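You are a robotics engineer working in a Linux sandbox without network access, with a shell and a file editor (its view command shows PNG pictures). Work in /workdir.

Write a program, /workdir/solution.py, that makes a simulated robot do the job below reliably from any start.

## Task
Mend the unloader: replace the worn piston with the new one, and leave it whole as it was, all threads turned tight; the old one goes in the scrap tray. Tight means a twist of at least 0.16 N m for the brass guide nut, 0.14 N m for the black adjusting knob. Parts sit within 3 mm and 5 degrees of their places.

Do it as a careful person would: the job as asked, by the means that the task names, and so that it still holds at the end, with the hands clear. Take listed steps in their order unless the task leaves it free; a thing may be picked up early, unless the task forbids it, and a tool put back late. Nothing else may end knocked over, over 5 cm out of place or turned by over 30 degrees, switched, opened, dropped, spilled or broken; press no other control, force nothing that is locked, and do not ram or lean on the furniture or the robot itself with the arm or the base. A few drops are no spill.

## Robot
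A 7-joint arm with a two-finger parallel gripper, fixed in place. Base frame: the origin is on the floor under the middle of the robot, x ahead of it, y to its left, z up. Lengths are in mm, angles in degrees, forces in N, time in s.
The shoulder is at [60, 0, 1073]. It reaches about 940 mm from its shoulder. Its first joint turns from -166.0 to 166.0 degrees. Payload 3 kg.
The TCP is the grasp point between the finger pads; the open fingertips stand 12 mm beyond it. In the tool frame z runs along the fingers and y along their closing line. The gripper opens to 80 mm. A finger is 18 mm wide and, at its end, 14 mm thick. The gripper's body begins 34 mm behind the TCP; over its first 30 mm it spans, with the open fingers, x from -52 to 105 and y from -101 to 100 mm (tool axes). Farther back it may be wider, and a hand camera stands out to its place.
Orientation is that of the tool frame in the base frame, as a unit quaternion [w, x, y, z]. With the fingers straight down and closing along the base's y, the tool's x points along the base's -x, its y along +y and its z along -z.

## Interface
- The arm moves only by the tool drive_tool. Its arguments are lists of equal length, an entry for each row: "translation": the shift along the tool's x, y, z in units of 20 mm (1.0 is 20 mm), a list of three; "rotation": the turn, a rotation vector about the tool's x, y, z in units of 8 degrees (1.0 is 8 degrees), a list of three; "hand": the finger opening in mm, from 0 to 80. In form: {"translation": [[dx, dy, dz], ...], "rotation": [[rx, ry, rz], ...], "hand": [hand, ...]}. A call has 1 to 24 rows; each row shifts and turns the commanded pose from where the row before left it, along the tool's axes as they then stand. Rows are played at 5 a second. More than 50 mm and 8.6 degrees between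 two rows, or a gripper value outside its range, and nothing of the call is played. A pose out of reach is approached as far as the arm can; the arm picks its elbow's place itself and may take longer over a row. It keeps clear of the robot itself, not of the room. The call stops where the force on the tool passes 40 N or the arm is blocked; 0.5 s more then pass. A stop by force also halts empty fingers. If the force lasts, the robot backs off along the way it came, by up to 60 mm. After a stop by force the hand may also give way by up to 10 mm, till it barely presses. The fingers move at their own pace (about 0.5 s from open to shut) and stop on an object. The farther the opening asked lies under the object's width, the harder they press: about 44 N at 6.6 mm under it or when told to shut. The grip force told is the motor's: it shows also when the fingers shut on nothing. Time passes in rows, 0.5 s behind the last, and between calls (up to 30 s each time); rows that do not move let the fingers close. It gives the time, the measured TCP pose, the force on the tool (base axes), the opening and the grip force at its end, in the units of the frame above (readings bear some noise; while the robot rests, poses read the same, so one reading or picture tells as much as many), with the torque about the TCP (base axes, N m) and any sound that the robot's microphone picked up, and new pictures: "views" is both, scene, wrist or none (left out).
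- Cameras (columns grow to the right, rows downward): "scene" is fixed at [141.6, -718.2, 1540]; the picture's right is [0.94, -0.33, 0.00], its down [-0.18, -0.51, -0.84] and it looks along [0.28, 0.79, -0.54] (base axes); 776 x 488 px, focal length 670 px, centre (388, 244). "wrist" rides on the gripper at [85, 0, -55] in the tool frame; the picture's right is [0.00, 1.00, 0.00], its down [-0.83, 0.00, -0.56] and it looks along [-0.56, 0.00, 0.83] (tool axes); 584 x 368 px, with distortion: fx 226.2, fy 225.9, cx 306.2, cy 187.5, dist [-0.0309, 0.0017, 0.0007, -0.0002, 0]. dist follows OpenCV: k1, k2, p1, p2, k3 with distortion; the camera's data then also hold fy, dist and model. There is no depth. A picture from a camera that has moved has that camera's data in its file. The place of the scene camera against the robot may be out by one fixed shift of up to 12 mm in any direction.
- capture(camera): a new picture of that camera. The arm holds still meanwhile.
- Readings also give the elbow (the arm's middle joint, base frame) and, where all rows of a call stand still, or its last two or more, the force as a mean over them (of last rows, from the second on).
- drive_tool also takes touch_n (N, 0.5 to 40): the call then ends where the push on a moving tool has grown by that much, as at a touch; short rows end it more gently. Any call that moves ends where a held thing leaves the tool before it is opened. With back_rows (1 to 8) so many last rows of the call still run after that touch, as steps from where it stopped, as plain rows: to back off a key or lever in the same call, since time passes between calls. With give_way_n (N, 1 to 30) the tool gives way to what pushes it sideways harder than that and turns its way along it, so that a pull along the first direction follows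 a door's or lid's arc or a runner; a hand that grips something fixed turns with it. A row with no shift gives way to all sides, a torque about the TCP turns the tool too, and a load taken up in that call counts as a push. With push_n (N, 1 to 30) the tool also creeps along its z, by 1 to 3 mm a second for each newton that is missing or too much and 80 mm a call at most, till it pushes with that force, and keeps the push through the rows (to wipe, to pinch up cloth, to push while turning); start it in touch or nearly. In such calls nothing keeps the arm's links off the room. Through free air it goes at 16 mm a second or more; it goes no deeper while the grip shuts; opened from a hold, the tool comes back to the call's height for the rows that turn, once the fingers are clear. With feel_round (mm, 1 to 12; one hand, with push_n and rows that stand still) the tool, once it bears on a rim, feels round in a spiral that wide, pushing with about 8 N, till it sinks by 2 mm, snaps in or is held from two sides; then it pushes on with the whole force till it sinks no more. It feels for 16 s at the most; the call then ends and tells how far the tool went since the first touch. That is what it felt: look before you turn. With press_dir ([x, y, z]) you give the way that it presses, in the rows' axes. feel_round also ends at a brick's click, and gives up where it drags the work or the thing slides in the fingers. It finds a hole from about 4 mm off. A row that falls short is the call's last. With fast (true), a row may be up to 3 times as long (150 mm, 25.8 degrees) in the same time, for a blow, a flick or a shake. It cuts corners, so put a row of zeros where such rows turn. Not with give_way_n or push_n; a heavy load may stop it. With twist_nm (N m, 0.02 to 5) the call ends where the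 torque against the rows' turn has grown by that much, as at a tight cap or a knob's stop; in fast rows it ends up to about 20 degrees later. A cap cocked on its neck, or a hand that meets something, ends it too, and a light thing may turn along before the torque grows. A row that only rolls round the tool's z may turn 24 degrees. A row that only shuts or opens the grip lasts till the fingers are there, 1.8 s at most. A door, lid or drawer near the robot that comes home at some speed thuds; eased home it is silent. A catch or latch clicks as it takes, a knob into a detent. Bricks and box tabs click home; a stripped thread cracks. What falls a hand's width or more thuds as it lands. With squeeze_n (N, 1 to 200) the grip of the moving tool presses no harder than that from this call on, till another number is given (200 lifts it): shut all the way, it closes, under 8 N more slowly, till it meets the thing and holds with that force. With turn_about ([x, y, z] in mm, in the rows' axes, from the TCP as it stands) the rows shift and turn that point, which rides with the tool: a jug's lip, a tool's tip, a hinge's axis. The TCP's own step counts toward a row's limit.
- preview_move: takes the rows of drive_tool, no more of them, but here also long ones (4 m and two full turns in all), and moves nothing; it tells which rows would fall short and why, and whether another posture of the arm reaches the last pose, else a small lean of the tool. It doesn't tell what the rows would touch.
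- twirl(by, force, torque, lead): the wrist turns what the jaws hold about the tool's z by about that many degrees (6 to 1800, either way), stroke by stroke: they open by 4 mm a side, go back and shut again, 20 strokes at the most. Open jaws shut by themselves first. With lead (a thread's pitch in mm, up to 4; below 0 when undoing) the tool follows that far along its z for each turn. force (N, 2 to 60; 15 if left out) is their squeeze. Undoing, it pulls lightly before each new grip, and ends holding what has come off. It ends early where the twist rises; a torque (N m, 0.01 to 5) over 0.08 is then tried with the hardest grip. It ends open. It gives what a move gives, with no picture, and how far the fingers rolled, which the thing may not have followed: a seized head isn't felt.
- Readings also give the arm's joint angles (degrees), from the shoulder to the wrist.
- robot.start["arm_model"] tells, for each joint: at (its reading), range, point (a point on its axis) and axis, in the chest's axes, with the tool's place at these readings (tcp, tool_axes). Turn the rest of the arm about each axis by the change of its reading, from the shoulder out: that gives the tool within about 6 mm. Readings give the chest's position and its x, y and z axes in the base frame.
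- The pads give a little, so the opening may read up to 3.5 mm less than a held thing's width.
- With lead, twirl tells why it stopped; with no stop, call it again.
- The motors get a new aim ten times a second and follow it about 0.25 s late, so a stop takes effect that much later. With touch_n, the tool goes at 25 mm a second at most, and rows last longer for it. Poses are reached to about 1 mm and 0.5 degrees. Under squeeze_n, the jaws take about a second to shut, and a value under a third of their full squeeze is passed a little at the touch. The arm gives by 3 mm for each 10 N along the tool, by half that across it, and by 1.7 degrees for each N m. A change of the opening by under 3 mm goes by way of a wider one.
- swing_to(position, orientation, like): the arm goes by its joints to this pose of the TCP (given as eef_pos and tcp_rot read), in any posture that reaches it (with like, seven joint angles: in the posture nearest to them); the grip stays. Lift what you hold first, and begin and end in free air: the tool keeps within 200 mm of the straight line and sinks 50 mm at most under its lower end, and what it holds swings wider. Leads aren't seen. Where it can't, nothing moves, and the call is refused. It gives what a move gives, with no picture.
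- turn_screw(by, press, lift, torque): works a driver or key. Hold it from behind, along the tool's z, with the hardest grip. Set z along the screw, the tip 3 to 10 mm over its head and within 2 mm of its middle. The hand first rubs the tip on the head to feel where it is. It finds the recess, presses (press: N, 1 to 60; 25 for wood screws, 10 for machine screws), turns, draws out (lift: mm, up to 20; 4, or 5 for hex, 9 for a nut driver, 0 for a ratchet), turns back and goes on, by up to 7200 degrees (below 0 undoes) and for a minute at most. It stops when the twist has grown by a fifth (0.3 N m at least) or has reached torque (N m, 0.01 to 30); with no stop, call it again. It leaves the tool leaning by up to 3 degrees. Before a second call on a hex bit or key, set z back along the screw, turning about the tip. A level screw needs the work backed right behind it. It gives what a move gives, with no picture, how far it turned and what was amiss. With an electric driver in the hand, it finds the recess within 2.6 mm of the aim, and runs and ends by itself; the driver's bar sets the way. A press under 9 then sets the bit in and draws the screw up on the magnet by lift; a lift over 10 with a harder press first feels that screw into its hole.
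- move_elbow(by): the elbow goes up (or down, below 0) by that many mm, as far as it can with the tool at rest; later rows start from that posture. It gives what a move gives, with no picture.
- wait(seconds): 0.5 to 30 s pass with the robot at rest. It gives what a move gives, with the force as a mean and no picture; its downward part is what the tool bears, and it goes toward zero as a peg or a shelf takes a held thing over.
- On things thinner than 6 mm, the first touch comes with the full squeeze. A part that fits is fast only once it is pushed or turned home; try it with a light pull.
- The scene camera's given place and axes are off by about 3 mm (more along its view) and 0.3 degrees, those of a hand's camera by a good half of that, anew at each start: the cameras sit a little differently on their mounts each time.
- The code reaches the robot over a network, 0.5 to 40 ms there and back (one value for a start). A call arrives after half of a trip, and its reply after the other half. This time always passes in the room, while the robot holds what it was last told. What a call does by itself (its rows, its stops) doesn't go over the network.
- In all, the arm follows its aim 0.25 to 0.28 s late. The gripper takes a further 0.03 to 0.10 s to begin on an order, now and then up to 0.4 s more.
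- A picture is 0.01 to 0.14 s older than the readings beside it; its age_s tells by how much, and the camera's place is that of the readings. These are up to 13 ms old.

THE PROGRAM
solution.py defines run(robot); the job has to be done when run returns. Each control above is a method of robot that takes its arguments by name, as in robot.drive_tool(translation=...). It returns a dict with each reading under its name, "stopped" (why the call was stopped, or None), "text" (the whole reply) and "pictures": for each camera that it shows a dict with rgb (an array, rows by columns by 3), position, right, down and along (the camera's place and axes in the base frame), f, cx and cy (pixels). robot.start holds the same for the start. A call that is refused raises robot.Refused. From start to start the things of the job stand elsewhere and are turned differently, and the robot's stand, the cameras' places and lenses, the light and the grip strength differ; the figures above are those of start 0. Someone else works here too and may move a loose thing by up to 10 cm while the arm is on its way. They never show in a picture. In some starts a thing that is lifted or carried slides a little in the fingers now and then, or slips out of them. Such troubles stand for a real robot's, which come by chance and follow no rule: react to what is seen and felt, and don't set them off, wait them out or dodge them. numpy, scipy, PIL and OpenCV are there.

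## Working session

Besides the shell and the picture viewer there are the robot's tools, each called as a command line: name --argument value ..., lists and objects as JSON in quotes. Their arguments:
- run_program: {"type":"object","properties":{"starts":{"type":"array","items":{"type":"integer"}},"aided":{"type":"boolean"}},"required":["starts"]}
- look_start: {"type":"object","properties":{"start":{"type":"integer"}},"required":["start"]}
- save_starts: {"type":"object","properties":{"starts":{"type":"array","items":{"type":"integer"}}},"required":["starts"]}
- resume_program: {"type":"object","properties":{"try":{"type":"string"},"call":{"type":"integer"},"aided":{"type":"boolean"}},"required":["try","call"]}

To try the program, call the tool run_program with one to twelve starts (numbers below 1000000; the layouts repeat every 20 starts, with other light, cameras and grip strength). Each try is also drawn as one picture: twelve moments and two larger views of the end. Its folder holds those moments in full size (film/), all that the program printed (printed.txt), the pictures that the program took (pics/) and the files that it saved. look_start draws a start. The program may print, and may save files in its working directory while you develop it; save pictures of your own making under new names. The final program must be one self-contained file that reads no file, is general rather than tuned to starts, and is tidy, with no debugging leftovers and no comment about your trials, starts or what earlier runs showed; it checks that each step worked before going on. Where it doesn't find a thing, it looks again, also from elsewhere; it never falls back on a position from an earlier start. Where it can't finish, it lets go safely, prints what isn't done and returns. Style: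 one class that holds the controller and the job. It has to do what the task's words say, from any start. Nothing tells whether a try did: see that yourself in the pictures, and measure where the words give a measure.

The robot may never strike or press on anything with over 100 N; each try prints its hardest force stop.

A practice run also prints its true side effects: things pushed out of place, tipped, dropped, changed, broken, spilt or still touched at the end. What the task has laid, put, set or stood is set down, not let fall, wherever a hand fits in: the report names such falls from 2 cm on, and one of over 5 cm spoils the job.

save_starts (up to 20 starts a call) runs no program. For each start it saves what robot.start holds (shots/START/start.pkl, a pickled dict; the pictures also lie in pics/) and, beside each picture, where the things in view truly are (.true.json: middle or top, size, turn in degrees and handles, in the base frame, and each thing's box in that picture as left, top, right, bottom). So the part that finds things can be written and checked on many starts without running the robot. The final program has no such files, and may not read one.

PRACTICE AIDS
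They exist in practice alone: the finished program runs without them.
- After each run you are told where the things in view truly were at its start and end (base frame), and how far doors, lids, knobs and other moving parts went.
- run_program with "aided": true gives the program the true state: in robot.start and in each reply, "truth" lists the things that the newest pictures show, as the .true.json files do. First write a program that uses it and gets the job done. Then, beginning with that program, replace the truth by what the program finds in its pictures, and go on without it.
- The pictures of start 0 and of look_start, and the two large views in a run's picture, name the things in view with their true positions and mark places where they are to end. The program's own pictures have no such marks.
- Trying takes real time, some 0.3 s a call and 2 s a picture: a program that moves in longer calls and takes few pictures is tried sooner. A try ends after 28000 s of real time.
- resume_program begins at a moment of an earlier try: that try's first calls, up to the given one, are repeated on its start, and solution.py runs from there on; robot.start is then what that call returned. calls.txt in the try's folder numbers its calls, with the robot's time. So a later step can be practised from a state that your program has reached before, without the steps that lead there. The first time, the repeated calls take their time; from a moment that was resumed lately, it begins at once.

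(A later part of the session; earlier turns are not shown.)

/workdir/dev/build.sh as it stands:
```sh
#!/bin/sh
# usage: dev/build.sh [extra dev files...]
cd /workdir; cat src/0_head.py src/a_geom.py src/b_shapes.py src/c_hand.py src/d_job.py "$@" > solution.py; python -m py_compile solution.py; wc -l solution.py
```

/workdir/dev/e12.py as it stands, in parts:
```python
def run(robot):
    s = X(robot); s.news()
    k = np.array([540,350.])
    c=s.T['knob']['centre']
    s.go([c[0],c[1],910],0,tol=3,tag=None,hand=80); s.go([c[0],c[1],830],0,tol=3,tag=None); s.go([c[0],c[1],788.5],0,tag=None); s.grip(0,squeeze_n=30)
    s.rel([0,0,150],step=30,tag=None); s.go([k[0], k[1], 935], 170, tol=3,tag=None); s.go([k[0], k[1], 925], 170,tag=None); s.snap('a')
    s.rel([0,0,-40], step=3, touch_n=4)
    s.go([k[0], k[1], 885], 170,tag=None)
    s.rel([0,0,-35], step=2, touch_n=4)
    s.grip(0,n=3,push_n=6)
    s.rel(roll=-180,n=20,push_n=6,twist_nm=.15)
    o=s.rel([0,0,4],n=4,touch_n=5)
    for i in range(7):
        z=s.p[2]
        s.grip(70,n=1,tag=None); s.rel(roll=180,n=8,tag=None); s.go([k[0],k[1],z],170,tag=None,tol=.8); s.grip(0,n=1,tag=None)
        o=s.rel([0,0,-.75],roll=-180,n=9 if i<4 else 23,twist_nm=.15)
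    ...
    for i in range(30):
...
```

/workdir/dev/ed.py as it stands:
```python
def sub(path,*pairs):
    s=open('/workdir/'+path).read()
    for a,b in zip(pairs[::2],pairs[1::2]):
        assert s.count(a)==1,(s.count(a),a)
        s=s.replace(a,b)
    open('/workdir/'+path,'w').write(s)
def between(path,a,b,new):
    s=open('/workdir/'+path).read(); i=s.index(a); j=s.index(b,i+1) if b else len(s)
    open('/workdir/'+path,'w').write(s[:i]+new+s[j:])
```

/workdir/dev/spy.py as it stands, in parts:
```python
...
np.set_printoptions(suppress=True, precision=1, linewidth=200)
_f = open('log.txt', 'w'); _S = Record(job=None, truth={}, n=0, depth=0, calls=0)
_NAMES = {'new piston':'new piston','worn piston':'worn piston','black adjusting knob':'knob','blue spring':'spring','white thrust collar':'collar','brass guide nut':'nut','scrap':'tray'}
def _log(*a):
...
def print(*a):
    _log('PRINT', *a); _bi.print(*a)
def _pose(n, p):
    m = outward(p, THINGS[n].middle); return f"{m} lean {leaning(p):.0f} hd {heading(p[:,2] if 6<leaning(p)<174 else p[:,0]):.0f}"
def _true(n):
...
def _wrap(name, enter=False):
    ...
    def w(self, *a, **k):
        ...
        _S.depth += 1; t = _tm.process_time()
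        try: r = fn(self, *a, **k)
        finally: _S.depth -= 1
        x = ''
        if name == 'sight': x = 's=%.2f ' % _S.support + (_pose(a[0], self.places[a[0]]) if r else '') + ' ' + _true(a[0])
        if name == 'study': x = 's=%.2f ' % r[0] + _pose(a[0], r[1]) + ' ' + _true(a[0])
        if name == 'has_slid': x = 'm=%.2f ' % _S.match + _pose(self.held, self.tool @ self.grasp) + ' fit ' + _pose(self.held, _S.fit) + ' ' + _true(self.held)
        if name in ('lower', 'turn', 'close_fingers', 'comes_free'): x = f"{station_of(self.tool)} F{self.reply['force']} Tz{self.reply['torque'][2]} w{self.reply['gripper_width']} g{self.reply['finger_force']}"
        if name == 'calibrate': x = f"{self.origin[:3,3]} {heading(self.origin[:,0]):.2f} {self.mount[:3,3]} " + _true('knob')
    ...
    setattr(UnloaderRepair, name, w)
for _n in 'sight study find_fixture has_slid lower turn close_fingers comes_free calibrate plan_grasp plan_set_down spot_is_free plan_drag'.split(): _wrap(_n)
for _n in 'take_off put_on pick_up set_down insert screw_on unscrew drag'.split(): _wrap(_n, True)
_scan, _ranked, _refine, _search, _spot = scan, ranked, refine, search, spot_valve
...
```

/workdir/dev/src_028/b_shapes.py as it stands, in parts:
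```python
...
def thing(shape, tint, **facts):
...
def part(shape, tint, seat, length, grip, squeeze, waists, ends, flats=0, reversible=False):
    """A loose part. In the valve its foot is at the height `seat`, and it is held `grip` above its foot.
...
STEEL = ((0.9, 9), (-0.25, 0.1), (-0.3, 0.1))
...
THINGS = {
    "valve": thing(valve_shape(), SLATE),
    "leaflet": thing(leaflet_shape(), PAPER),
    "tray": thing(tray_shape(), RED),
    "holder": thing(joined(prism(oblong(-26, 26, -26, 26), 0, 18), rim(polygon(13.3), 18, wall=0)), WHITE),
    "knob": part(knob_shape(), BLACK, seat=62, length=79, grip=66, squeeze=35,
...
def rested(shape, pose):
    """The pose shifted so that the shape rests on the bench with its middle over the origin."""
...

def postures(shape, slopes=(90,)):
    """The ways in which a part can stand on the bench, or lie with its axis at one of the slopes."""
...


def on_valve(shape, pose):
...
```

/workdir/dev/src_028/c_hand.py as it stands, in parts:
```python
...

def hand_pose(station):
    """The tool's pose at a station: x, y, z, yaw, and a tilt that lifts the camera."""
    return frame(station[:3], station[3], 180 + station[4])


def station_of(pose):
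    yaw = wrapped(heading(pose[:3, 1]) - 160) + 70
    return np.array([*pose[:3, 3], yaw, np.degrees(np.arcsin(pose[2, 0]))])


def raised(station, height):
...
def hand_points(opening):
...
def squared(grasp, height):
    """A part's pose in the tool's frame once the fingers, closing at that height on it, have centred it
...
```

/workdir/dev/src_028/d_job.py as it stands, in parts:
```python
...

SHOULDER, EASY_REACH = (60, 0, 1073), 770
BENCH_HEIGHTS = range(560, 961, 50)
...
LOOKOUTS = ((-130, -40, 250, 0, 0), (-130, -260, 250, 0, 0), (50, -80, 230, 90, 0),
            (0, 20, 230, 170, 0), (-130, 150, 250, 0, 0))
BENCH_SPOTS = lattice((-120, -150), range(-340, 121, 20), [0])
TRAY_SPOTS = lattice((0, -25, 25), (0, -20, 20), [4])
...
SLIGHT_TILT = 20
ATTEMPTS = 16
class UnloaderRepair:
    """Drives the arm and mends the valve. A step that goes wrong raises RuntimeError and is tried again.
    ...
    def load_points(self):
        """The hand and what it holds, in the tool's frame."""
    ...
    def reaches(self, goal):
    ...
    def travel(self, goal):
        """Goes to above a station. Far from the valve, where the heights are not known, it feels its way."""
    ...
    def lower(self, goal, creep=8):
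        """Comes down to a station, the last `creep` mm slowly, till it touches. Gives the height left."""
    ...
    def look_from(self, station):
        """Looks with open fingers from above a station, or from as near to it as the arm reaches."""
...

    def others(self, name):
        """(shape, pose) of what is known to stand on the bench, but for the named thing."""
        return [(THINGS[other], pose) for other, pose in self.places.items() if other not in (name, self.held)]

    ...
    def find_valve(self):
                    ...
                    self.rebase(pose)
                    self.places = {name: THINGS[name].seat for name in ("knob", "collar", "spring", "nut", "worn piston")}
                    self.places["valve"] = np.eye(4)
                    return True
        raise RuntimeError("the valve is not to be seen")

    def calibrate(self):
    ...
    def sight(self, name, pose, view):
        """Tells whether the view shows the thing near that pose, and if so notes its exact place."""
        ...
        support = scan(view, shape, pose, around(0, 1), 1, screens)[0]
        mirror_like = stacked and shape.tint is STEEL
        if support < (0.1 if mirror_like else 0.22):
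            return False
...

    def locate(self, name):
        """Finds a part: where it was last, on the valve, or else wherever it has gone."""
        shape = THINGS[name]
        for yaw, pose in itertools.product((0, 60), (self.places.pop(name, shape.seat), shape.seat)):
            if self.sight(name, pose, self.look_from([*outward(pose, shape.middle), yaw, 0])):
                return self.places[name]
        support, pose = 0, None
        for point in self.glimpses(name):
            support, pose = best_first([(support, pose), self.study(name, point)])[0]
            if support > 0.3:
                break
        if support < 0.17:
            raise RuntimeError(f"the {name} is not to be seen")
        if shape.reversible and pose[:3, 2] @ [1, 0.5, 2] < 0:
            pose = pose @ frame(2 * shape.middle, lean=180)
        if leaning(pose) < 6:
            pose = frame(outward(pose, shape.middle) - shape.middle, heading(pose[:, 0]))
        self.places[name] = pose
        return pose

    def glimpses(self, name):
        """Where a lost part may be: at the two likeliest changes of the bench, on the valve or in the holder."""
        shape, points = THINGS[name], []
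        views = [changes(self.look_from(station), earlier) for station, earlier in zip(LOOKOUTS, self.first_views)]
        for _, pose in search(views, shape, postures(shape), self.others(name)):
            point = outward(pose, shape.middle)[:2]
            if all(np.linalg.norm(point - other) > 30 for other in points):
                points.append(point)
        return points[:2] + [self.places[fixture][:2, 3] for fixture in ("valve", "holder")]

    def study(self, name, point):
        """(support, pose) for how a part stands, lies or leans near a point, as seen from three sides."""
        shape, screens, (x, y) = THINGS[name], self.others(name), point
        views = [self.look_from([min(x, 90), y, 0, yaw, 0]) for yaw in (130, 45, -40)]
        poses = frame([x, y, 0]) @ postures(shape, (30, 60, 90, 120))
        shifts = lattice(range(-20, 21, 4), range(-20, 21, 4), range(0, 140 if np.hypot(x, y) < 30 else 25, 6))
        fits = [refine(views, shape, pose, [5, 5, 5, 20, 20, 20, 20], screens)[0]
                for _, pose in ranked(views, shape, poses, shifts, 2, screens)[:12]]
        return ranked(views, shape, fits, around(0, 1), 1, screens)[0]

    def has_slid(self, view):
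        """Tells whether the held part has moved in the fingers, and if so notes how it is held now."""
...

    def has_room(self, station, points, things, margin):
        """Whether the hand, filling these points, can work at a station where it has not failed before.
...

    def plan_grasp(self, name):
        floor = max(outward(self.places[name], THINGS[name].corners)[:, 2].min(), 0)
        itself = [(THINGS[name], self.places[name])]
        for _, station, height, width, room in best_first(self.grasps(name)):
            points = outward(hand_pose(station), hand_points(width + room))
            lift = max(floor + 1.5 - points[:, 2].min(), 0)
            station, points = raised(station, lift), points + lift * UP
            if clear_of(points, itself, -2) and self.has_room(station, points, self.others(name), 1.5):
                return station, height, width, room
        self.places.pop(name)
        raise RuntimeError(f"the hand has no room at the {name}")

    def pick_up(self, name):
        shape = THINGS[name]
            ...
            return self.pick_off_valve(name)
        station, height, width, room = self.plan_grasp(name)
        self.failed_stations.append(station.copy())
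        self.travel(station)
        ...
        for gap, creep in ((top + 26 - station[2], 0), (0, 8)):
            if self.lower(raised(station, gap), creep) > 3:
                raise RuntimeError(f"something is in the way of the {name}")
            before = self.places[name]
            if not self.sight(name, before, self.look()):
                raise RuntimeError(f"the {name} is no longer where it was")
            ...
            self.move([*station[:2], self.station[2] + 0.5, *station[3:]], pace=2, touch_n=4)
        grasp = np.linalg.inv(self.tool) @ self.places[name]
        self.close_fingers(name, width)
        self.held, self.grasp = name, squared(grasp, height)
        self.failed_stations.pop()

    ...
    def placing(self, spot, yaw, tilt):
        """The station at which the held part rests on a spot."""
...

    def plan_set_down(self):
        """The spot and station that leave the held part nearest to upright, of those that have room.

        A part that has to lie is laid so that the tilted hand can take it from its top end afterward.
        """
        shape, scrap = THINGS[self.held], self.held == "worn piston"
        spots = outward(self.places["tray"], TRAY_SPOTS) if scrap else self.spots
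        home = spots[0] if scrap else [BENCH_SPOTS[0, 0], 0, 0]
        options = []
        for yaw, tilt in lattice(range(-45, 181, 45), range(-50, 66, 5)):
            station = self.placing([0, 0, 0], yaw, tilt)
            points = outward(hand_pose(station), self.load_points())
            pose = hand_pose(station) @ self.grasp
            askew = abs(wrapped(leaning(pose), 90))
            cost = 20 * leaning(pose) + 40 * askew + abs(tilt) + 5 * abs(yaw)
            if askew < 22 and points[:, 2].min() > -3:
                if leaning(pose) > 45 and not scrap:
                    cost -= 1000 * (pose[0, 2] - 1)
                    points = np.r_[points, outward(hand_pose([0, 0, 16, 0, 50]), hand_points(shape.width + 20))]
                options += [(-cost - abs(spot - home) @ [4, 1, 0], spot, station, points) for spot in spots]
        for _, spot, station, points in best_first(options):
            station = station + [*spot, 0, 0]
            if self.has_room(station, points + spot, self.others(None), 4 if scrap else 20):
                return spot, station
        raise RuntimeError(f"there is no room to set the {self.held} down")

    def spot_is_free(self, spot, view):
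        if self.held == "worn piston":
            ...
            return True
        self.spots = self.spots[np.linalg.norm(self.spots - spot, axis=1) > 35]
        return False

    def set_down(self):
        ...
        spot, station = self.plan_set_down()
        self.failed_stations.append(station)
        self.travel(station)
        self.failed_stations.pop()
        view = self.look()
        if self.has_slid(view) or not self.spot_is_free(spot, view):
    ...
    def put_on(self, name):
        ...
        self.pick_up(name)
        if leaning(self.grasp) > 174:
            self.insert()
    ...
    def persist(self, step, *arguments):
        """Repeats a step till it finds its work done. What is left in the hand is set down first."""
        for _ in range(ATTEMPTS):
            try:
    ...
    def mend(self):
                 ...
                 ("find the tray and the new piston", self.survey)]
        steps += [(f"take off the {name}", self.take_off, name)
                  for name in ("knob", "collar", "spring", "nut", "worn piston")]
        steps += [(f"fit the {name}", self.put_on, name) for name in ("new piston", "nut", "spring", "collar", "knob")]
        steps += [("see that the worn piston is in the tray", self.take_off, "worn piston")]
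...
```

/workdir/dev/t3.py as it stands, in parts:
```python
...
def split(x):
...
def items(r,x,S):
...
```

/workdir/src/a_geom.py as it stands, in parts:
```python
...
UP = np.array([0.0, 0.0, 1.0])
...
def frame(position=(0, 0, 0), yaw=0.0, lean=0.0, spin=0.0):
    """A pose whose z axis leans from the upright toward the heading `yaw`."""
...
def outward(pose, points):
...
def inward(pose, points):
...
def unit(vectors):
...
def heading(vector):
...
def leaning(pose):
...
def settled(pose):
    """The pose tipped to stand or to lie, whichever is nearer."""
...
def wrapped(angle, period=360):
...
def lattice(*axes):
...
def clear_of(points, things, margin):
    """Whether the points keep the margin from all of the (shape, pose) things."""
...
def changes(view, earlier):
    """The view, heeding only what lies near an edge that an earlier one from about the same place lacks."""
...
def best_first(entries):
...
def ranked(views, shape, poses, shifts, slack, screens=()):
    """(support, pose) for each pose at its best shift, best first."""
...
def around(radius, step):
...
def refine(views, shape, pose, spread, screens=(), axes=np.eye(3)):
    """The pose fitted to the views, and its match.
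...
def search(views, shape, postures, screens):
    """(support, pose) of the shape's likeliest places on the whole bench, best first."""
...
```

```bash
cd /workdir/dev; python - <<'E'
from ed import *
J='src/d_job.py'
between(J,'    def locate(self','    def has_slid','''    def locate(self, name):
        """Finds a part: where it was last, on the valve, or else wherever it has gone."""
        shape = THINGS[name]
        for yaw, pose in itertools.product((0, 60), (self.places.setdefault(name, shape.seat), shape.seat)):
            if self.sight(name, pose, self.look_from([*outward(pose, shape.middle), yaw, 0])):
                return self.places[name]
        wide = [changes(self.look_from(station), earlier) for station, earlier in zip(LOOKOUTS, self.first_views)]
        self.note_strays(name, wide)
        support, pose = 0, None
        for point, credit in self.glimpses(name, wide):
            support, pose = best_first([(support, pose), *self.study(name, point, wide, credit)])[0]
            if support > 0.2:
                break
        if support < 0.1:
            raise RuntimeError(f"the {name} is not to be seen")
        if shape.reversible and pose[2, 2] < 0:
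            pose = flipped(shape, pose)
        if leaning(pose) < 6:
            pose = frame(outward(pose, shape.middle) - shape.middle, heading(pose[:, 0]))
        self.places[name] = pose
        return pose

    def note_strays(self, lost, wide):
        """Brings the places of the other parts on the bench up to date, as they may have been moved too."""
        for name in OUTER_PARTS:
            shape, pose, screens = THINGS[name], self.places.get(name), self.others(name, lost)
            if name == lost or pose is None or on_valve(shape, pose):
                continue
            if ranked(wide, shape, [pose], around(2, 2), 1, screens)[0][0] < 0.15:
                for support, pose in search(wide, shape, postures(shape), screens)[:1]:
                    if support > 0.15:
                        self.places[name] = pose

    def glimpses(self, name, wide):
        """(point, credit) for where a lost part may be: at the two likeliest changes of the bench,
        or on the valve or the holder, where it makes less of a change."""
        shape, points = THINGS[name], []
        for support, pose in search(wide, shape, postures(shape), self.others(name)):
            point = outward(pose, shape.middle)[:2]
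            if support > 0.04 and all(np.linalg.norm(point - other) > 30 for other, _ in points):
                points.append((point, 0))
        return points[:2] + [(self.places[fixture][:2, 3], 0.1) for fixture in ("valve", "holder")]

    def study(self, name, point, wide, credit):
        """(support, pose) for how a part may stand, lie or lean near a point, as seen from three sides.

        A pose counts for less where the hand has already failed to get the part.
        """
        shape, screens, (x, y) = THINGS[name], self.others(name), point
        views = [self.look_from([min(x, 90), y, 0, yaw, 0]) for yaw in (130, 45, -40)]
        poses = frame([x, y, 0]) @ postures(shape, (30, 60, 90, 120))
        shifts = lattice(range(-20, 21, 4), range(-20, 21, 4), range(0, 140 if np.hypot(x, y) < 30 else 25, 6))
        fits = [refine(views, shape, pose, [5, 5, 5, 20, 20, 20, 20], screens)[0]
                for _, pose in ranked(views, shape, poses, shifts, 2, screens)[:12]]
        for support, pose in ranked(views, shape, fits, around(0, 1), 1, screens):
            middle = outward(pose, shape.middle)
            change = credit + ranked(wide, shape, [pose], around(1, 1), 1, screens)[0][0]
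            failures = sum(np.linalg.norm(station[:3] - middle) < 50 for station in self.failed_stations)
            if support > 0.12 and change > 0 and clear_of([middle], screens, -7):
                yield np.sqrt(support * change) * 0.9 ** min(failures, 4), pose

''')
sub(J,'''    def others(self, name):
        """(shape, pose) of what is known to stand on the bench, but for the named thing."""
        return [(THINGS[other], pose) for other, pose in self.places.items() if other not in (name, self.held)]''',
'''    def others(self, *names):
        """(shape, pose) of what is known to stand on the bench, but for the named things."""
        return [(THINGS[other], pose) for other, pose in self.places.items() if other not in (*names, self.held)]''',
'''        mirror_like = stacked and shape.tint is STEEL
        if support < (0.1 if mirror_like else 0.22):''','''        faint = leaning(pose) > 6 or (stacked and shape.tint is STEEL)
        if support < (0.1 if faint else 0.22):''',
'BENCH_SPOTS = lattice((-120, -150), range(-340, 121, 20), [0])','BENCH_SPOTS = lattice((-120, -150, -90), range(-360, 121, 20), [0])',
'SHOULDER, EASY_REACH =','OUTER_PARTS = ("knob", "collar", "spring", "nut")\nSHOULDER, EASY_REACH =',
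'for name in ("knob", "collar", "spring", "nut", "worn piston")}','for name in (*OUTER_PARTS, "worn piston")}',
'''self.take_off, name)
                  for name in ("knob", "collar", "spring", "nut", "worn piston")]''','''self.take_off, name) for name in (*OUTER_PARTS, "worn piston")]''',
'("new piston", "nut", "spring", "collar", "knob")]','("new piston", *reversed(OUTER_PARTS))]',
'''        for _ in range(ATTEMPTS):''','''        self.spots, self.failed_stations = BENCH_SPOTS, []
        for _ in range(ATTEMPTS):''',
'''        self.held, self.grasp = name, squared(grasp, height)
''','''        self.held, self.grasp = name, flipped(shape, grasp) if shape.reversible and grasp[2, 2] > 0 else grasp
''','grasp = np.linalg.inv(self.tool) @ self.places[name]','grasp = squared(np.linalg.inv(self.tool) @ self.places[name], height)',
'''        self.failed_stations.append(station)
        self.travel(station)
        self.failed_stations.pop()
''','''        self.failed_stations.append(station)
        self.travel(station)
        self.failed_stations.pop()
''')
between(J,'    def has_room(','    def plan_grasp','''    def has_room(self, station, bulk, things, margin):
        """Whether the hand, with that bulk, can work at a station where it has not failed before.

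        A steep tilt has to keep the wrist over the open bench, and must not fold it toward the robot.
        """
        hand, arm = hand_pose(station), unit(station[:2] - inward(self.origin, SHOULDER)[:2])
        points = outward(hand, bulk)
        cramped = hand[:2, 2] @ arm > 0.15 or points[:, 0].max() > 150 or points[:, 1].min() < -440
        if (cramped and abs(station[4]) > SLIGHT_TILT) or not -100 < station[3] - heading(arm) < 195:
            return False
        untried = all(np.linalg.norm(station - other) > 25 for other in self.failed_stations)
        return untried and abs(station[3] - MID_YAW) < 170 and clear_of(points, things, margin) and self.reaches(station)

    def grasps(self, name):
        """(merit, station, height, width, room) for the ways to take a part. It is best held straight."""
        shape, pose = THINGS[name], self.places[name]
        axis = pose[:3, 2]
        waists = [(shape.grip, shape.width, 0)] if leaning(pose) < 6 else shape.waists
        if abs(axis[2]) < 0.98:
            first, step = heading(axis), 15
        else:
            first, step = (heading(pose[:, 0]) + shape.flat_yaw, shape.flats) if shape.flats else (0, 15)
        for turn, tilt, room in lattice(range(0, 360, step), (-30, -15, 0, 15, 30, 40, 50), (20, 8)):
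            yaw = hand_yaw(first + turn)
            hand = hand_pose([0, 0, 0, yaw, tilt])
            slant, skew = np.degrees(np.arccos(np.clip([-hand[:3, 2] @ axis, hand[:3, 1] @ axis], -1, 1)))
            backward = shape.reversible and slant > 90
            slant = 180 - slant if backward else slant
            cost = min(slant, 65 + slant / 4) + 0.2 * abs(tilt) + 2 * abs(wrapped(skew, 90)) + 0.05 * abs(yaw) - room
            if abs(wrapped(skew, 90)) < 32:
                holds = enumerate(waists) if 45 < skew < 135 else enumerate(shape.ends, len(waists))
                for rank, (height, width, short) in holds:
                    height = 2 * shape.middle[2] - height if backward else height
                    point = outward(pose, height * UP) - short * hand[:3, 2]
                    yield -cost - 20 * rank, np.array([*point, yaw, tilt]), height, width, room

''')
between(J,'    def plan_grasp','    def pick_up','''    def plan_grasp(self, name):
        floor = max(outward(self.places[name], THINGS[name].corners)[:, 2].min(), 0)
        itself = [(THINGS[name], self.places[name])]
        for _, station, height, width, room in best_first(self.grasps(name)):
            bulk = hand_points(width + room)
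            station = raised(station, max(floor + 1.5 - outward(hand_pose(station), bulk)[:, 2].min(), 0))
            if clear_of(outward(hand_pose(station), bulk), itself, -2):
                if self.has_room(station, bulk, self.others(name), 1.5):
                    return station, height, width, room
        self.places.pop(name)
        raise RuntimeError(f"the hand has no room at the {name}")

''')
between(J,'    def plan_set_down','    def spot_is_free','''    def plan_set_down(self):
        """The spot and station that leave the held part nearest to upright, of those that have room.

        A part that has to lie is laid so that the tilted hand can take it from its top end afterward.
        """
        shape, scrap, load = THINGS[self.held], self.held == "worn piston", self.load_points()
        spots = outward(self.places["tray"], TRAY_SPOTS) if scrap else self.spots
        home = spots[0] if scrap else [BENCH_SPOTS[0, 0], 0, 0]
        options = []
        for yaw, tilt in lattice(range(-90, 226, 45), range(-50, 66, 5)):
            station = self.placing([0, 0, 0], yaw, tilt)
            pose, visits = hand_pose(station) @ self.grasp, [(station, load)]
            askew = abs(wrapped(leaning(pose), 90))
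            cost = 60 * (leaning(settled(pose)) + askew) + abs(tilt) + 5 * abs(yaw)
            if leaning(pose) > 45 and not scrap:
                x, y, _ = outward(pose, shape.waists[0][0] * UP)
                visits.append(([x, y, 16, hand_yaw(heading(pose[:, 2])), 50], hand_points(shape.width + 20)))
            if askew < 22 and outward(hand_pose(station), load)[:, 2].min() > -3:
                options += [(50 * margin - cost - abs(spot - home) @ [4, 1, 0], np.r_[spot, 0, 0], visits, margin)
                            for spot in spots for margin in ((4,) if scrap else (20, 7))]
        for _, spot, visits, margin in best_first(options):
            if all(self.has_room(station + spot, bulk, self.others(), margin) for station, bulk in visits[::-1]):
                return spot[:3], visits[0][0] + spot
        raise RuntimeError(f"there is no room to set the {self.held} down")

''')
sub('src/c_hand.py','''def station_of(pose):
    yaw = wrapped(heading(pose[:3, 1]) - 160) + 70
    return np.array([*pose[:3, 3], yaw, np.degrees''','''def hand_yaw(angle):
    return wrapped(angle - MID_YAW) + MID_YAW


def station_of(pose):
    return np.array([*pose[:3, 3], hand_yaw(heading(pose[:3, 1]) - 90), np.degrees''','''
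def hand_pose(''','''
MID_YAW = 70


def hand_pose(''')
sub('src/b_shapes.py','def postures(','''def flipped(shape, pose):
    return pose @ frame(2 * shape.middle, lean=180)


def postures(''')
E
cat > t24.py <<'E'
"""offline planner chains"""
from vu import *
import multiprocessing as mp, collections
W=[pickle.load(open(sorted(glob.glob(d+'/v*.pkl'))[15],'rb')) for d in sorted(glob.glob('/workdir/runs/02[567]_*'))]
W=[(c['origin'],c['places']) for c in W]
def chain(a):
    name,seed=a; rng=np.random.default_rng(seed); origin,pl=W[seed%len(W)]
    j=UnloaderRepair.__new__(UnloaderRepair); j.origin=origin; j.held=None; j.failed_stations=[]; j.spots=BENCH_SPOTS; j.opening=80
    j.reaches=lambda s: np.linalg.norm(outward(origin@hand_pose(s),[0,0,-200])-SHOULDER)<815
    j.places={k:pl[k] for k in ('valve','leaflet','tray','holder')}; j.places['new piston']=pl['holder']@frame(4*UP)
    for n in (*OUTER_PARTS,'worn piston'): j.places[n]=THINGS[n].seat
    back=rng.random()<.4 and name in OUTER_PARTS
    for n in (*OUTER_PARTS,'worn piston'):
        if n==name: break
        j.held=n; j.grasp=np.linalg.inv(hand_pose([0,0,THINGS[n].grip,0,0])); spot,_=j.plan_set_down(); j.places[n]=frame(spot); j.held=None
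    if back: j.places['new piston']=THINGS['new piston'].seat; j.places['worn piston']=pl['tray']@frame(4*UP)
    sh=THINGS[name]; c=(10,-140) if name=='new piston' else (-30,50) if name=='worn piston' else (-40,-80)
    while 1:
        lean=180 if name in ('nut','knob') and rng.random()<.4 else 0 if name=='collar' or rng.random()<.15 else 94.5 if 'piston' in name else 90
        p=frame([*rng.normal(c,80),0])@rested(sh,frame(yaw=rng.uniform(0,360),lean=lean,spin=sh.flats/2))
        q=outward(p,sh.edges[:,0])
        if clear_of(q,j.others(name),0.3) and -225<q[:,0].min() and q[:,0].max()<130: break
    j.places[name]=p; log=f"{seed} at {outward(p,sh.middle).round()} lean {lean} hd {heading(p[:,2]):.0f} valve {origin[:2,3].round()}"; t=time.process_time()
    for k in range(5):
        try:
            st,h,w,room=j.plan_grasp(name); log+=f"\n   grasp {st.round()} {h} {w} {room}"
            g=squared(np.linalg.inv(hand_pose(st))@j.places[name],h); j.held=name; j.grasp=flipped(sh,g) if sh.reversible and g[2,2]>0 else g
            if leaning(j.grasp)>174: return f'ok{k}',log,time.process_time()-t
            spot,st=j.plan_set_down(); log+=f" down {st.round()} lean {leaning(hand_pose(st)@j.grasp):.0f}"
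            j.places[name]=frame(spot)@rested(sh,settled(hand_pose(st)@j.grasp)); j.held=None
            if name=='worn piston': return 'ok',log,time.process_time()-t
        except RuntimeError as e: return str(e)[:24]+str(k),log,time.process_time()-t
    return 'loop',log,time.process_time()-t
if __name__=='__main__':
    with mp.Pool(2) as P:
        for name in sys.argv[3:] or ('new piston','worn piston',*OUTER_PARTS):
            R=P.map(chain,[(name,s) for s in range(int(sys.argv[1]))],1)
            print(name,dict(collections.Counter(r[0] for r in R)),'cpu max %.0f mean %.0f'%(max(r[2] for r in R),np.mean([r[2] for r in R])),flush=True)
            for r in [r for r in R if r[0][:2]!='ok'][:int(sys.argv[2])]: print('  ',r[0],'\n'.join(r[1].split('\n')[:3]))
E
time OMP_NUM_THREADS=1 OPENBLAS_NUM_THREADS=1 python t24.py 52 4
```

```text
new piston {'loop': 4, 'ok1': 19, 'ok2': 22, 'ok0': 6, 'there is no room to set 0': 1} cpu max 11 mean 2
   loop 0 at [  61. -132.   10.] lean 94.5 hd -67 valve [590. 200.]
   grasp [  57. -122.   15.  113.   15.] 36 12 20.0 down [-150. -199.   55.  -90.  -50.] lean 159
   grasp [-150. -200.   28.    0.   50.] 64 12 20.0 down [-149. -141.   28.  -45.   45.] lean 175
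   loop 1 at [-33. -94.  10.] lean 94.5 hd -162 valve [540. 200.]
   grasp [-50. -99.  15. 198. -15.] 64 12 20.0 down [-113. -107.   29.  -45.   60.] lean 169
   grasp [-120. -100.   28.  -15.   40.] 64 12 20.0 down [-120. -120.   28.  -45.   40.] lean 180
   loop 5 at [ -10. -106.   10.] lean 94.5 hd 19 valve [690. 250.]
   grasp [   7. -100.   15.   34.  -15.] 64 12 20.0 down [-113. -107.   29.  -45.   60.] lean 170
   grasp [-120. -100.   28.  -15.   40.] 64 12 20.0 down [-120. -120.   28.  -45.   40.] lean 180
   there is no room to set 0 26 at [102. -15.  10.] lean 94.5 hd -67 valve [590. 200.]
   grasp [89. 17. 31. 23.  0.] 11 21 20.0
worn piston {'ok': 38, 'ok0': 13, 'the hand has no room at 0': 1} cpu max 1 mean 0
   the hand has no room at 0 44 at [-10. 221.  10.] lean 94.5 hd -6 valve [690. 350.]
knob {'ok2': 17, 'ok0': 8, 'ok3': 8, 'ok1': 17, 'loop': 1, 'ok4': 1} cpu max 8 mean 1
   loop 10 at [-103.  -59.   39.] lean 180 hd -175 valve [540. 250.]
   grasp [-103.  -59.   49.    5.  -15.] 30 47 20.0 down [-150.   -0.   49.  -45.  -15.] lean 180
   grasp [-150.   -0.   49.    0.  -15.] 30 47 20.0 down [-150.  -20.   49.    0.  -15.] lean 180
collar {'the hand has no room at 0': 7, 'ok0': 39, 'ok1': 6} cpu max 0 mean 0
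   the hand has no room at 0 0 at [-83. -51.   6.] lean 0 hd 0 valve [590. 200.]
   the hand has no room at 0 11 at [69. 18.  5.] lean 0 hd 0 valve [540. 300.]
   the hand has no room at 0 19 at [-85. -29.   6.] lean 0 hd 0 valve [690. 250.]
   the hand has no room at 0 31 at [102.  16.   6.] lean 0 hd 0 valve [690. 250.]
spring {'ok1': 26, 'the hand has no room at 0': 5, 'ok2': 15, 'ok0': 6} cpu max 2 mean 0
   the hand has no room at 0 1 at [-83. -34.  11.] lean 90 hd -162 valve [540. 200.]
   the hand has no room at 0 10 at [-103.  -59.   11.] lean 90 hd -175 valve [540. 250.]
   the hand has no room at 0 18 at [-69. -34.  11.] lean 90 hd 171 valve [690. 350.]
   the hand has no room at 0 31 at [102.  16.  11.] lean 90 hd -106 valve [690. 250.]
nut {'ok2': 22, 'ok3': 9, 'loop': 4, 'ok1': 6, 'ok0': 5, 'the hand has no room at 0': 6} cpu max 13 mean 3
   loop 3 at [  -7. -125.   12.] lean 180 hd 34 valve [540. 250.]
   grasp [  -7. -125.   15.  -56.  -15.] 17 30 20.0 down [-120. -360.   15.  -45.  -15.] lean 180
   grasp [-120. -360.   15.   15.  -15.] 17 30 20.0 down [-120. -360.   15.    0.  -15.] lean 180
   loop 9 at [-173.  -28.   12.] lean 180 hd -102 valve [540. 350.]
   grasp [-173.  -28.   15.  168.   15.] 17 30 20.0 down [-120. -360.   15.    0.   15.] lean 180
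   grasp [-120. -360.   15.    0.  -15.] 17 30 20.0 down [-120. -360.   15.    0.  -15.] lean 180
   the hand has no room at 0 13 at [-81. -34.  12.] lean 0 hd 0 valve [540. 200.]
   the hand has no room at 0 15 at [-115.  -48.   15.] lean 90 hd 53 valve [590. 350.]
real	3m49.007s
user	7m28.348s
sys	0m0.297s
```

```bash
cd /workdir/dev; python - <<'E'
from ed import *
J='src/d_job.py'
sub(J,'points[:, 0].max() > 150 or points[:, 1].min() < -440','(points @ [1, 0, -0.7]).max() > 130 or points[:, 1].min() < -470',
'(-120, -150, -90)','(-120, -150, -100)','min(slant, 65 + slant / 4)','min(slant, 55 + 0.4 * slant)',
'''                    return station, height, width, room
        self.places.pop(name)
        raise RuntimeError(f"the hand has no room at the {name}")
''','''                    return station, height, width, room

    def make_room(self, name):
        """Picks up the knob, the one tall loose part, to set it down farther from a part that it hems in."""
        here = self.places[name][:3, 3]
        gap = np.linalg.norm(self.places["knob"][:3, 3] - here)
        if not 0 < gap < 150:
            self.places.pop(name)
            raise RuntimeError(f"the hand has no room at the {name}")
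        self.avoid(here, gap + 50)
        self.locate("knob")
        self.pick_up("knob")

    def avoid(self, point, radius):
        self.spots = self.spots[np.linalg.norm(self.spots - point, axis=1) > radius]
''',
'''        station, height, width, room = self.plan_grasp(name)
''','''        plan = self.plan_grasp(name)
        if not plan:
            return self.make_room(name)
        station, height, width, room = plan
''',
'''            if self.lower(raised(station, gap), creep) > 3:
                raise RuntimeError(f"something is in the way of the {name}")
            before = self.places[name]
''','''            before = self.places.pop(name)
            if self.lower(raised(station, gap), creep) > 3:
                raise RuntimeError(f"something is in the way of the {name}")
''',
'''            return True
        self.spots = self.spots[np.linalg.norm(self.spots - spot, axis=1) > 35]
''','''            return True
        self.avoid(spot, 35)
''','''            self.spots = self.spots[np.linalg.norm(self.spots - spot, axis=1) > 35]
''','''            self.avoid(spot, 35)
''','if leaning(self.grasp) > 174:','if self.held == name and leaning(self.grasp) > 174:')
sub('dev/t24.py','''            st,h,w,room=j.plan_grasp(name);''','''            if not j.plan_grasp(name):
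                here=j.places[name][:3,3]; gap=np.linalg.norm(j.places['knob'][:3,3]-here)
                if not 0<gap<150 or not j.plan_grasp('knob'): raise RuntimeError('no grasp')
                j.avoid(here,gap+50); j.held='knob'; j.grasp=np.linalg.inv(hand_pose([0,0,66,0,0])); spot,_=j.plan_set_down(); j.places['knob']=frame(spot); j.held=None; log+=f'\\n   knob to {spot}'; continue
            st,h,w,room=j.plan_grasp(name);''','range(5)','range(7)')
E
time OMP_NUM_THREADS=1 OPENBLAS_NUM_THREADS=1 python t24.py 104 4
```

```text
new piston {'ok2': 31, 'ok1': 54, 'ok0': 19} cpu max 12 mean 1
worn piston {'ok': 75, 'ok0': 27, 'no grasp0': 1, 'no grasp1': 1} cpu max 1 mean 0
   no grasp0 44 at [-10. 221.  10.] lean 94.5 hd -6 valve [690. 350.]
   no grasp1 59 at [-85. 155.  10.] lean 94.5 hd 88 valve [640. 250.]
   knob to [-120.  -60.    0.]
knob {'ok2': 49, 'ok0': 11, 'ok1': 41, 'ok3': 3} cpu max 3 mean 1
collar {'ok1': 21, 'ok0': 78, 'no grasp0': 3, 'ok2': 1, 'ok3': 1} cpu max 1 mean 0
   no grasp0 11 at [69. 18.  5.] lean 0 hd 0 valve [540. 300.]
   no grasp0 31 at [102.  16.   6.] lean 0 hd 0 valve [690. 250.]
   no grasp0 68 at [ 66. -15.   6.] lean 0 hd 0 valve [590. 400.]
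spring {'ok1': 41, 'ok2': 40, 'ok3': 6, 'ok0': 13, 'no grasp0': 4} cpu max 3 mean 1
   no grasp0 31 at [102.  16.  11.] lean 90 hd -106 valve [690. 250.]
   no grasp0 53 at [66. 22. 11.] lean 90 hd -1 valve [540. 200.]
   no grasp0 56 at [103. -10.  14.] lean 0 hd 0 valve [690. 350.]
   no grasp0 101 at [97.  5. 11.] lean 90 hd -10 valve [590. 300.]
nut {'ok2': 49, 'ok3': 23, 'ok1': 18, 'ok0': 8, 'no grasp0': 3, 'there is no room to set 1': 1, 'ok4': 2} cpu max 9 mean 2
   no grasp0 39 at [ 112. -129.   12.] lean 180 hd -120 valve [540. 200.]
   no grasp0 56 at [18. 86. 11.] lean 180 hd -148 valve [690. 350.]
   there is no room to set 1 60 at [-41. -80.  12.] lean 180 hd -163 valve [540. 350.]
   knob to [-120. -300.    0.]
   grasp [-41. -80.  14.  47.   0.] 17 30 20.0
   no grasp0 66 at [  38. -142.   12.] lean 180 hd 120 valve [590. 250.]
real	5m45.069s
user	11m21.078s
sys	0m0.384s
```

```bash
cd /workdir/dev; python - <<'E'
from ed import *
sub('dev/spy.py',"        try: r = fn(self, *a, **k)\n","        try:\n            r = fn(self, *a, **k)\n            if name == 'study': r = best_first(r)\n",
"        if name == 'study': x = 's=%.2f ' % r[0] + _pose(a[0], r[1]) + ' ' + _true(a[0])\n",
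"        if name == 'study':\n            _log('study', a[0], a[1], '-> ()', ('s=%.2f ' % r[0][0] + _pose(a[0], r[0][1]) if r else 'none'), _true(a[0])); return r\n",
"plan_set_down spot_is_free plan_drag","plan_set_down spot_is_free","screw_on unscrew drag","screw_on unscrew make_room",
"    _log('PRINT', *a); _bi.print(*a)\n","    _log('PRINT', *a); _bi.print(*a); _count(a[0])\ndef _count(text):\n    _S.said.append(text)\n    if _S.said.count(text) > (2 if 'seen' in text or 'room' in text else 7): raise SystemExit('DEV ABORT ' + text)\n",
"calls=0)","calls=0, said=[])")
sub('dev/drop.py',"    _log('PRINT', *a)\n","    _log('PRINT', *a); _count(a[0])\n")
E
cd ..
dev/build.sh dev/spy.py
```

```text
1285 solution.py
```

run_program --starts '[401,409,403,402]' --aided true

```text
start 401: the program ran to its end; ended at 795 s after 419 calls; force stops 0; side effects: none; picture: runs/030_start401/film.png
truly, at the start (base frame, mm): new piston middle [560.0, 10.0, 772.0], turned -90.0 degrees; black adjusting knob middle [540.0, 200.0, 823.0], turned -90.0 degrees; scrap top [447.0, 409.0, 726.0], turned -87.0 degrees; scrap tray middle [447.0, 409.0, 737.0], turned -87.0 degrees
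truly, at the end (base frame, mm): black adjusting knob middle [540.0, 200.0, 823.0], turned -89.0 degrees; worn piston middle [446.0, 412.0, 772.0], turned -90.0 degrees; scrap top [447.0, 409.0, 726.0], turned -87.0 degrees; scrap tray middle [447.0, 409.0, 737.0], turned -87.0 degrees; unloader leaflet middle [744.0, 294.0, 855.0], turned -87.0 degrees
Setback: something is in the way of the collar
The unloader is mended.

start 409: the program ran to its end; ended at 759 s after 409 calls; force stops 0; side effects: none; picture: runs/030_start409/film.png
truly, at the start (base frame, mm): new piston middle [660.0, 60.0, 772.0], turned -90.0 degrees; black adjusting knob middle [640.0, 250.0, 823.0], turned -90.0 degrees; scrap top [588.0, 418.0, 726.0], turned -86.0 degrees; brass hose nipple middle [470.0, -212.0, 739.0], turned -50.0 degrees
truly, at the end (base frame, mm): black adjusting knob middle [640.0, 250.0, 823.0], turned -89.0 degrees; worn piston middle [589.0, 419.0, 772.0], turned -90.0 degrees; scrap top [588.0, 418.0, 726.0], turned -86.0 degrees; scrap tray middle [588.0, 418.0, 737.0], turned -86.0 degrees; unloader leaflet middle [863.0, 309.0, 855.0], turned -93.0 degrees
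Setback: the spring slipped out of the fingers
The unloader is mended.

start 403: the program ran to its end; ended at 746 s after 406 calls; force stops 0; side effects: none; picture: runs/030_start403/film.png
truly, at the start (base frame, mm): new piston middle [610.0, 160.0, 772.0], turned -90.0 degrees; black adjusting knob middle [590.0, 350.0, 823.0], turned -90.0 degrees; scrap top [500.0, 554.0, 726.0], turned -124.0 degrees; scrap tray middle [500.0, 554.0, 737.0], turned -124.0 degrees
truly, at the end (base frame, mm): black adjusting knob middle [590.0, 350.0, 823.0], turned -92.0 degrees; worn piston middle [502.0, 554.0, 772.0], turned -90.0 degrees; scrap top [500.0, 553.0, 726.0], turned -124.0 degrees; unloader leaflet middle [789.0, 434.0, 855.0], turned -93.0 degrees; scrap tray middle [500.0, 553.0, 737.0], turned -124.0 degrees
Setback: the knob slipped out of the fingers
The unloader is mended.

start 402: the program ran to its end; ended at 735 s after 393 calls; force stops 0; side effects: none; picture: runs/030_start402/film.png
truly, at the start (base frame, mm): new piston middle [610.0, 60.0, 772.0], turned -90.0 degrees; black adjusting knob middle [590.0, 250.0, 823.0], turned -90.0 degrees; scrap top [507.0, 454.0, 726.0], turned -105.0 degrees; scrap tray middle [507.0, 454.0, 737.0], turned -105.0 degrees
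truly, at the end (base frame, mm): black adjusting knob middle [590.0, 250.0, 823.0], turned -90.0 degrees; worn piston middle [510.0, 454.0, 772.0], turned -90.0 degrees; scrap top [507.0, 454.0, 726.0], turned -105.0 degrees; unloader leaflet middle [792.0, 325.0, 855.0], turned -86.0 degrees; scrap tray middle [507.0, 454.0, 737.0], turned -105.0 degrees
truly, parts that move: drive isolator turns from 0 (shut) to 90 (open) degrees: 0 at the start, 0 to 0 on the way, 0 at the end
The unloader is mended.
```

```bash
cd /workdir; grep -B9 -A14 "in the way" runs/030_start401/log.txt | grep -v " look " | cut -c1-220; grep -h "sight new piston" runs/030*/log.txt | cut -c1-150; dev/build.sh dev/spy.py dev/drop.py
```

```text
 554 > put_on spring call 293
 558  sight spring P[ 0.  0. 89.] view -> True s=0.47 [  0.   -0.  102.5] lean 0 hd 0 TRUE [ -0.2  -0.8 103.4] tilt 0 yaw -90.0 
 558 > put_on collar call 297
 561  sight collar P[-120.6 -160.2    0. ] view -> True s=0.55 [-120.5 -160.3    5.5] lean 0 hd -1 TRUE [-120.9 -160.     5.4] tilt 0 yaw -90.0 
 561  > pick_up collar call 299
 561   plan_grasp collar -> ([-120.5 -160.3   15.     0.     0. ],15,25,20.0)  
 570   lower [-120.5 -160.3   37.     0.     0. ] 0 -> 8.2 [-120.7 -159.4   45.2    0.1   -0.1] F[0.0, 0.1, -0.1] Tz-0.03 w45.2 g0.0 
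 570 PRINT Setback: something is in the way of the collar
 570 > put_on collar call 304
 575  sight collar P[  0.   0. 117.] view -> False s=0.07  TRUE [-120.9 -160.     5.4] tilt 0 yaw -90.0 
 577  sight collar P[  0.   0. 117.] view -> False s=0.12  TRUE [-120.9 -160.     5.4] tilt 0 yaw -90.0 
 580  sight collar P[  0.   0. 117.] view -> False s=0.12  TRUE [-120.9 -160.     5.4] tilt 0 yaw -90.0 
 582  sight collar P[  0.   0. 117.] view -> False s=0.10  TRUE [-120.9 -160.     5.4] tilt 0 yaw -90.0 
  61 sight new piston P[  19.6 -190.1    4. ] view -> True s=0.34 [  20.1 -189.7   50. ] lean 0 hd -0 TRUE [  20.2 -189.7   50.4] tilt 0 yaw -90.0 
 356  sight new piston P[  20.3 -189.8    4. ] view -> True s=0.36 [  20.6 -190.    50. ] lean 0 hd -1 TRUE [  20.2 -189.7   50.4] tilt 0 yaw -90.0 
 360   sight new piston P[  20.8 -190.1    4. ] view -> True s=0.38 [  20.8 -189.8   50. ] lean 0 hd -1 TRUE [  20.2 -189.7   50.4] tilt 0 yaw -90.0 
 365   sight new piston P[  21.  -189.8    4. ] view -> True s=0.35 [  20.5 -189.8   50. ] lean 0 hd -2 TRUE [  20.2 -189.7   50.4] tilt 0 yaw -90.0 
 396  sight new piston P[ 0.  0. 40.] view -> True s=0.31 [ 0.   0.  85.6] lean 0 hd 1 TRUE [-1.2  0.2 86.4] tilt 0 yaw -90.0 
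  67 sight new piston P[  19.9 -189.8    4. ] view -> True s=0.31 [  19.8 -190.    50. ] lean 1 hd -0 TRUE [  19.8 -189.8   50.5] tilt 0 yaw -90.0 
 363  sight new piston P[  20.1 -190.4    4. ] view -> True s=0.32 [  20.4 -190.2   50. ] lean 1 hd -0 TRUE [  19.8 -189.8   50.5] tilt 0 yaw -90.0 
 367   sight new piston P[  20.6 -190.6    4. ] view -> True s=0.32 [  20.5 -190.    50. ] lean 1 hd -0 TRUE [  19.8 -189.8   50.5] tilt 0 yaw -90.0 
 372   sight new piston P[  20.7 -190.5    4. ] view -> True s=0.30 [  20.  -190.2   50. ] lean 1 hd -0 TRUE [  19.8 -189.8   50.5] tilt 0 yaw -90.0 
 404  sight new piston P[ 0.  0. 40.] view -> True s=0.25 [-0.   0.  86.2] lean 0 hd 0 TRUE [-1.1  0.2 86.5] tilt 0 yaw -90.0 
  67 sight new piston P[  20.3 -190.4    4. ] view -> True s=0.36 [  19.9 -189.8   50. ] lean 1 hd -0 TRUE [  20.  -189.8   50.2] tilt 0 yaw -90.0 
 356  sight new piston P[  20.2 -190.1    4. ] view -> True s=0.36 [  20.6 -189.9   50. ] lean 1 hd -0 TRUE [  20.  -189.8   50.2] tilt 0 yaw -90.0 
 360   sight new piston P[  20.9 -190.1    4. ] view -> True s=0.37 [  20.4 -190.    50. ] lean 1 hd -0 TRUE [  20.  -189.8   50.2] tilt 0 yaw -90.0 
 365   sight new piston P[  20.7 -190.2    4. ] view -> True s=0.31 [  20.2 -190.2   50. ] lean 1 hd -0 TRUE [  20.  -189.8   50.2] tilt 0 yaw -90.0 
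 396  sight new piston P[ 0.  0. 40.] view -> True s=0.27 [-0.  -0.  85.2] lean 0 hd -1 TRUE [-1.   0.2 86.2] tilt 0 yaw -90.0 
  68 sight new piston P[  20.3 -189.9    4. ] view -> True s=0.29 [  20.  -190.3   50. ] lean 0 hd 0 TRUE [  19.9 -190.    50.4] tilt 0 yaw -90.0 
 397  sight new piston P[  20.2 -190.5    4. ] view -> True s=0.36 [  20.2 -190.1   50. ] lean 0 hd 0 TRUE [  19.9 -190.    50.4] tilt 0 yaw -90.0 
 401   sight new piston P[  20.4 -190.4    4. ] view -> True s=0.37 [  20.1 -190.2   50. ] lean 0 hd 0 TRUE [  19.9 -190.    50.4] tilt 0 yaw -90.0 
 406   sight new piston P[  20.3 -190.4    4. ] view -> True s=0.32 [  20.7 -190.1   50. ] lean 0 hd 0 TRUE [  19.9 -190.    50.4] tilt 0 yaw -90.0 
 437  sight new piston P[ 0.  0. 40.] view -> True s=0.21 [-0.  -0.  85.7] lean 0 hd -1 TRUE [-1.1  0.  86.4] tilt 0 yaw -90.0 
1315 solution.py
```

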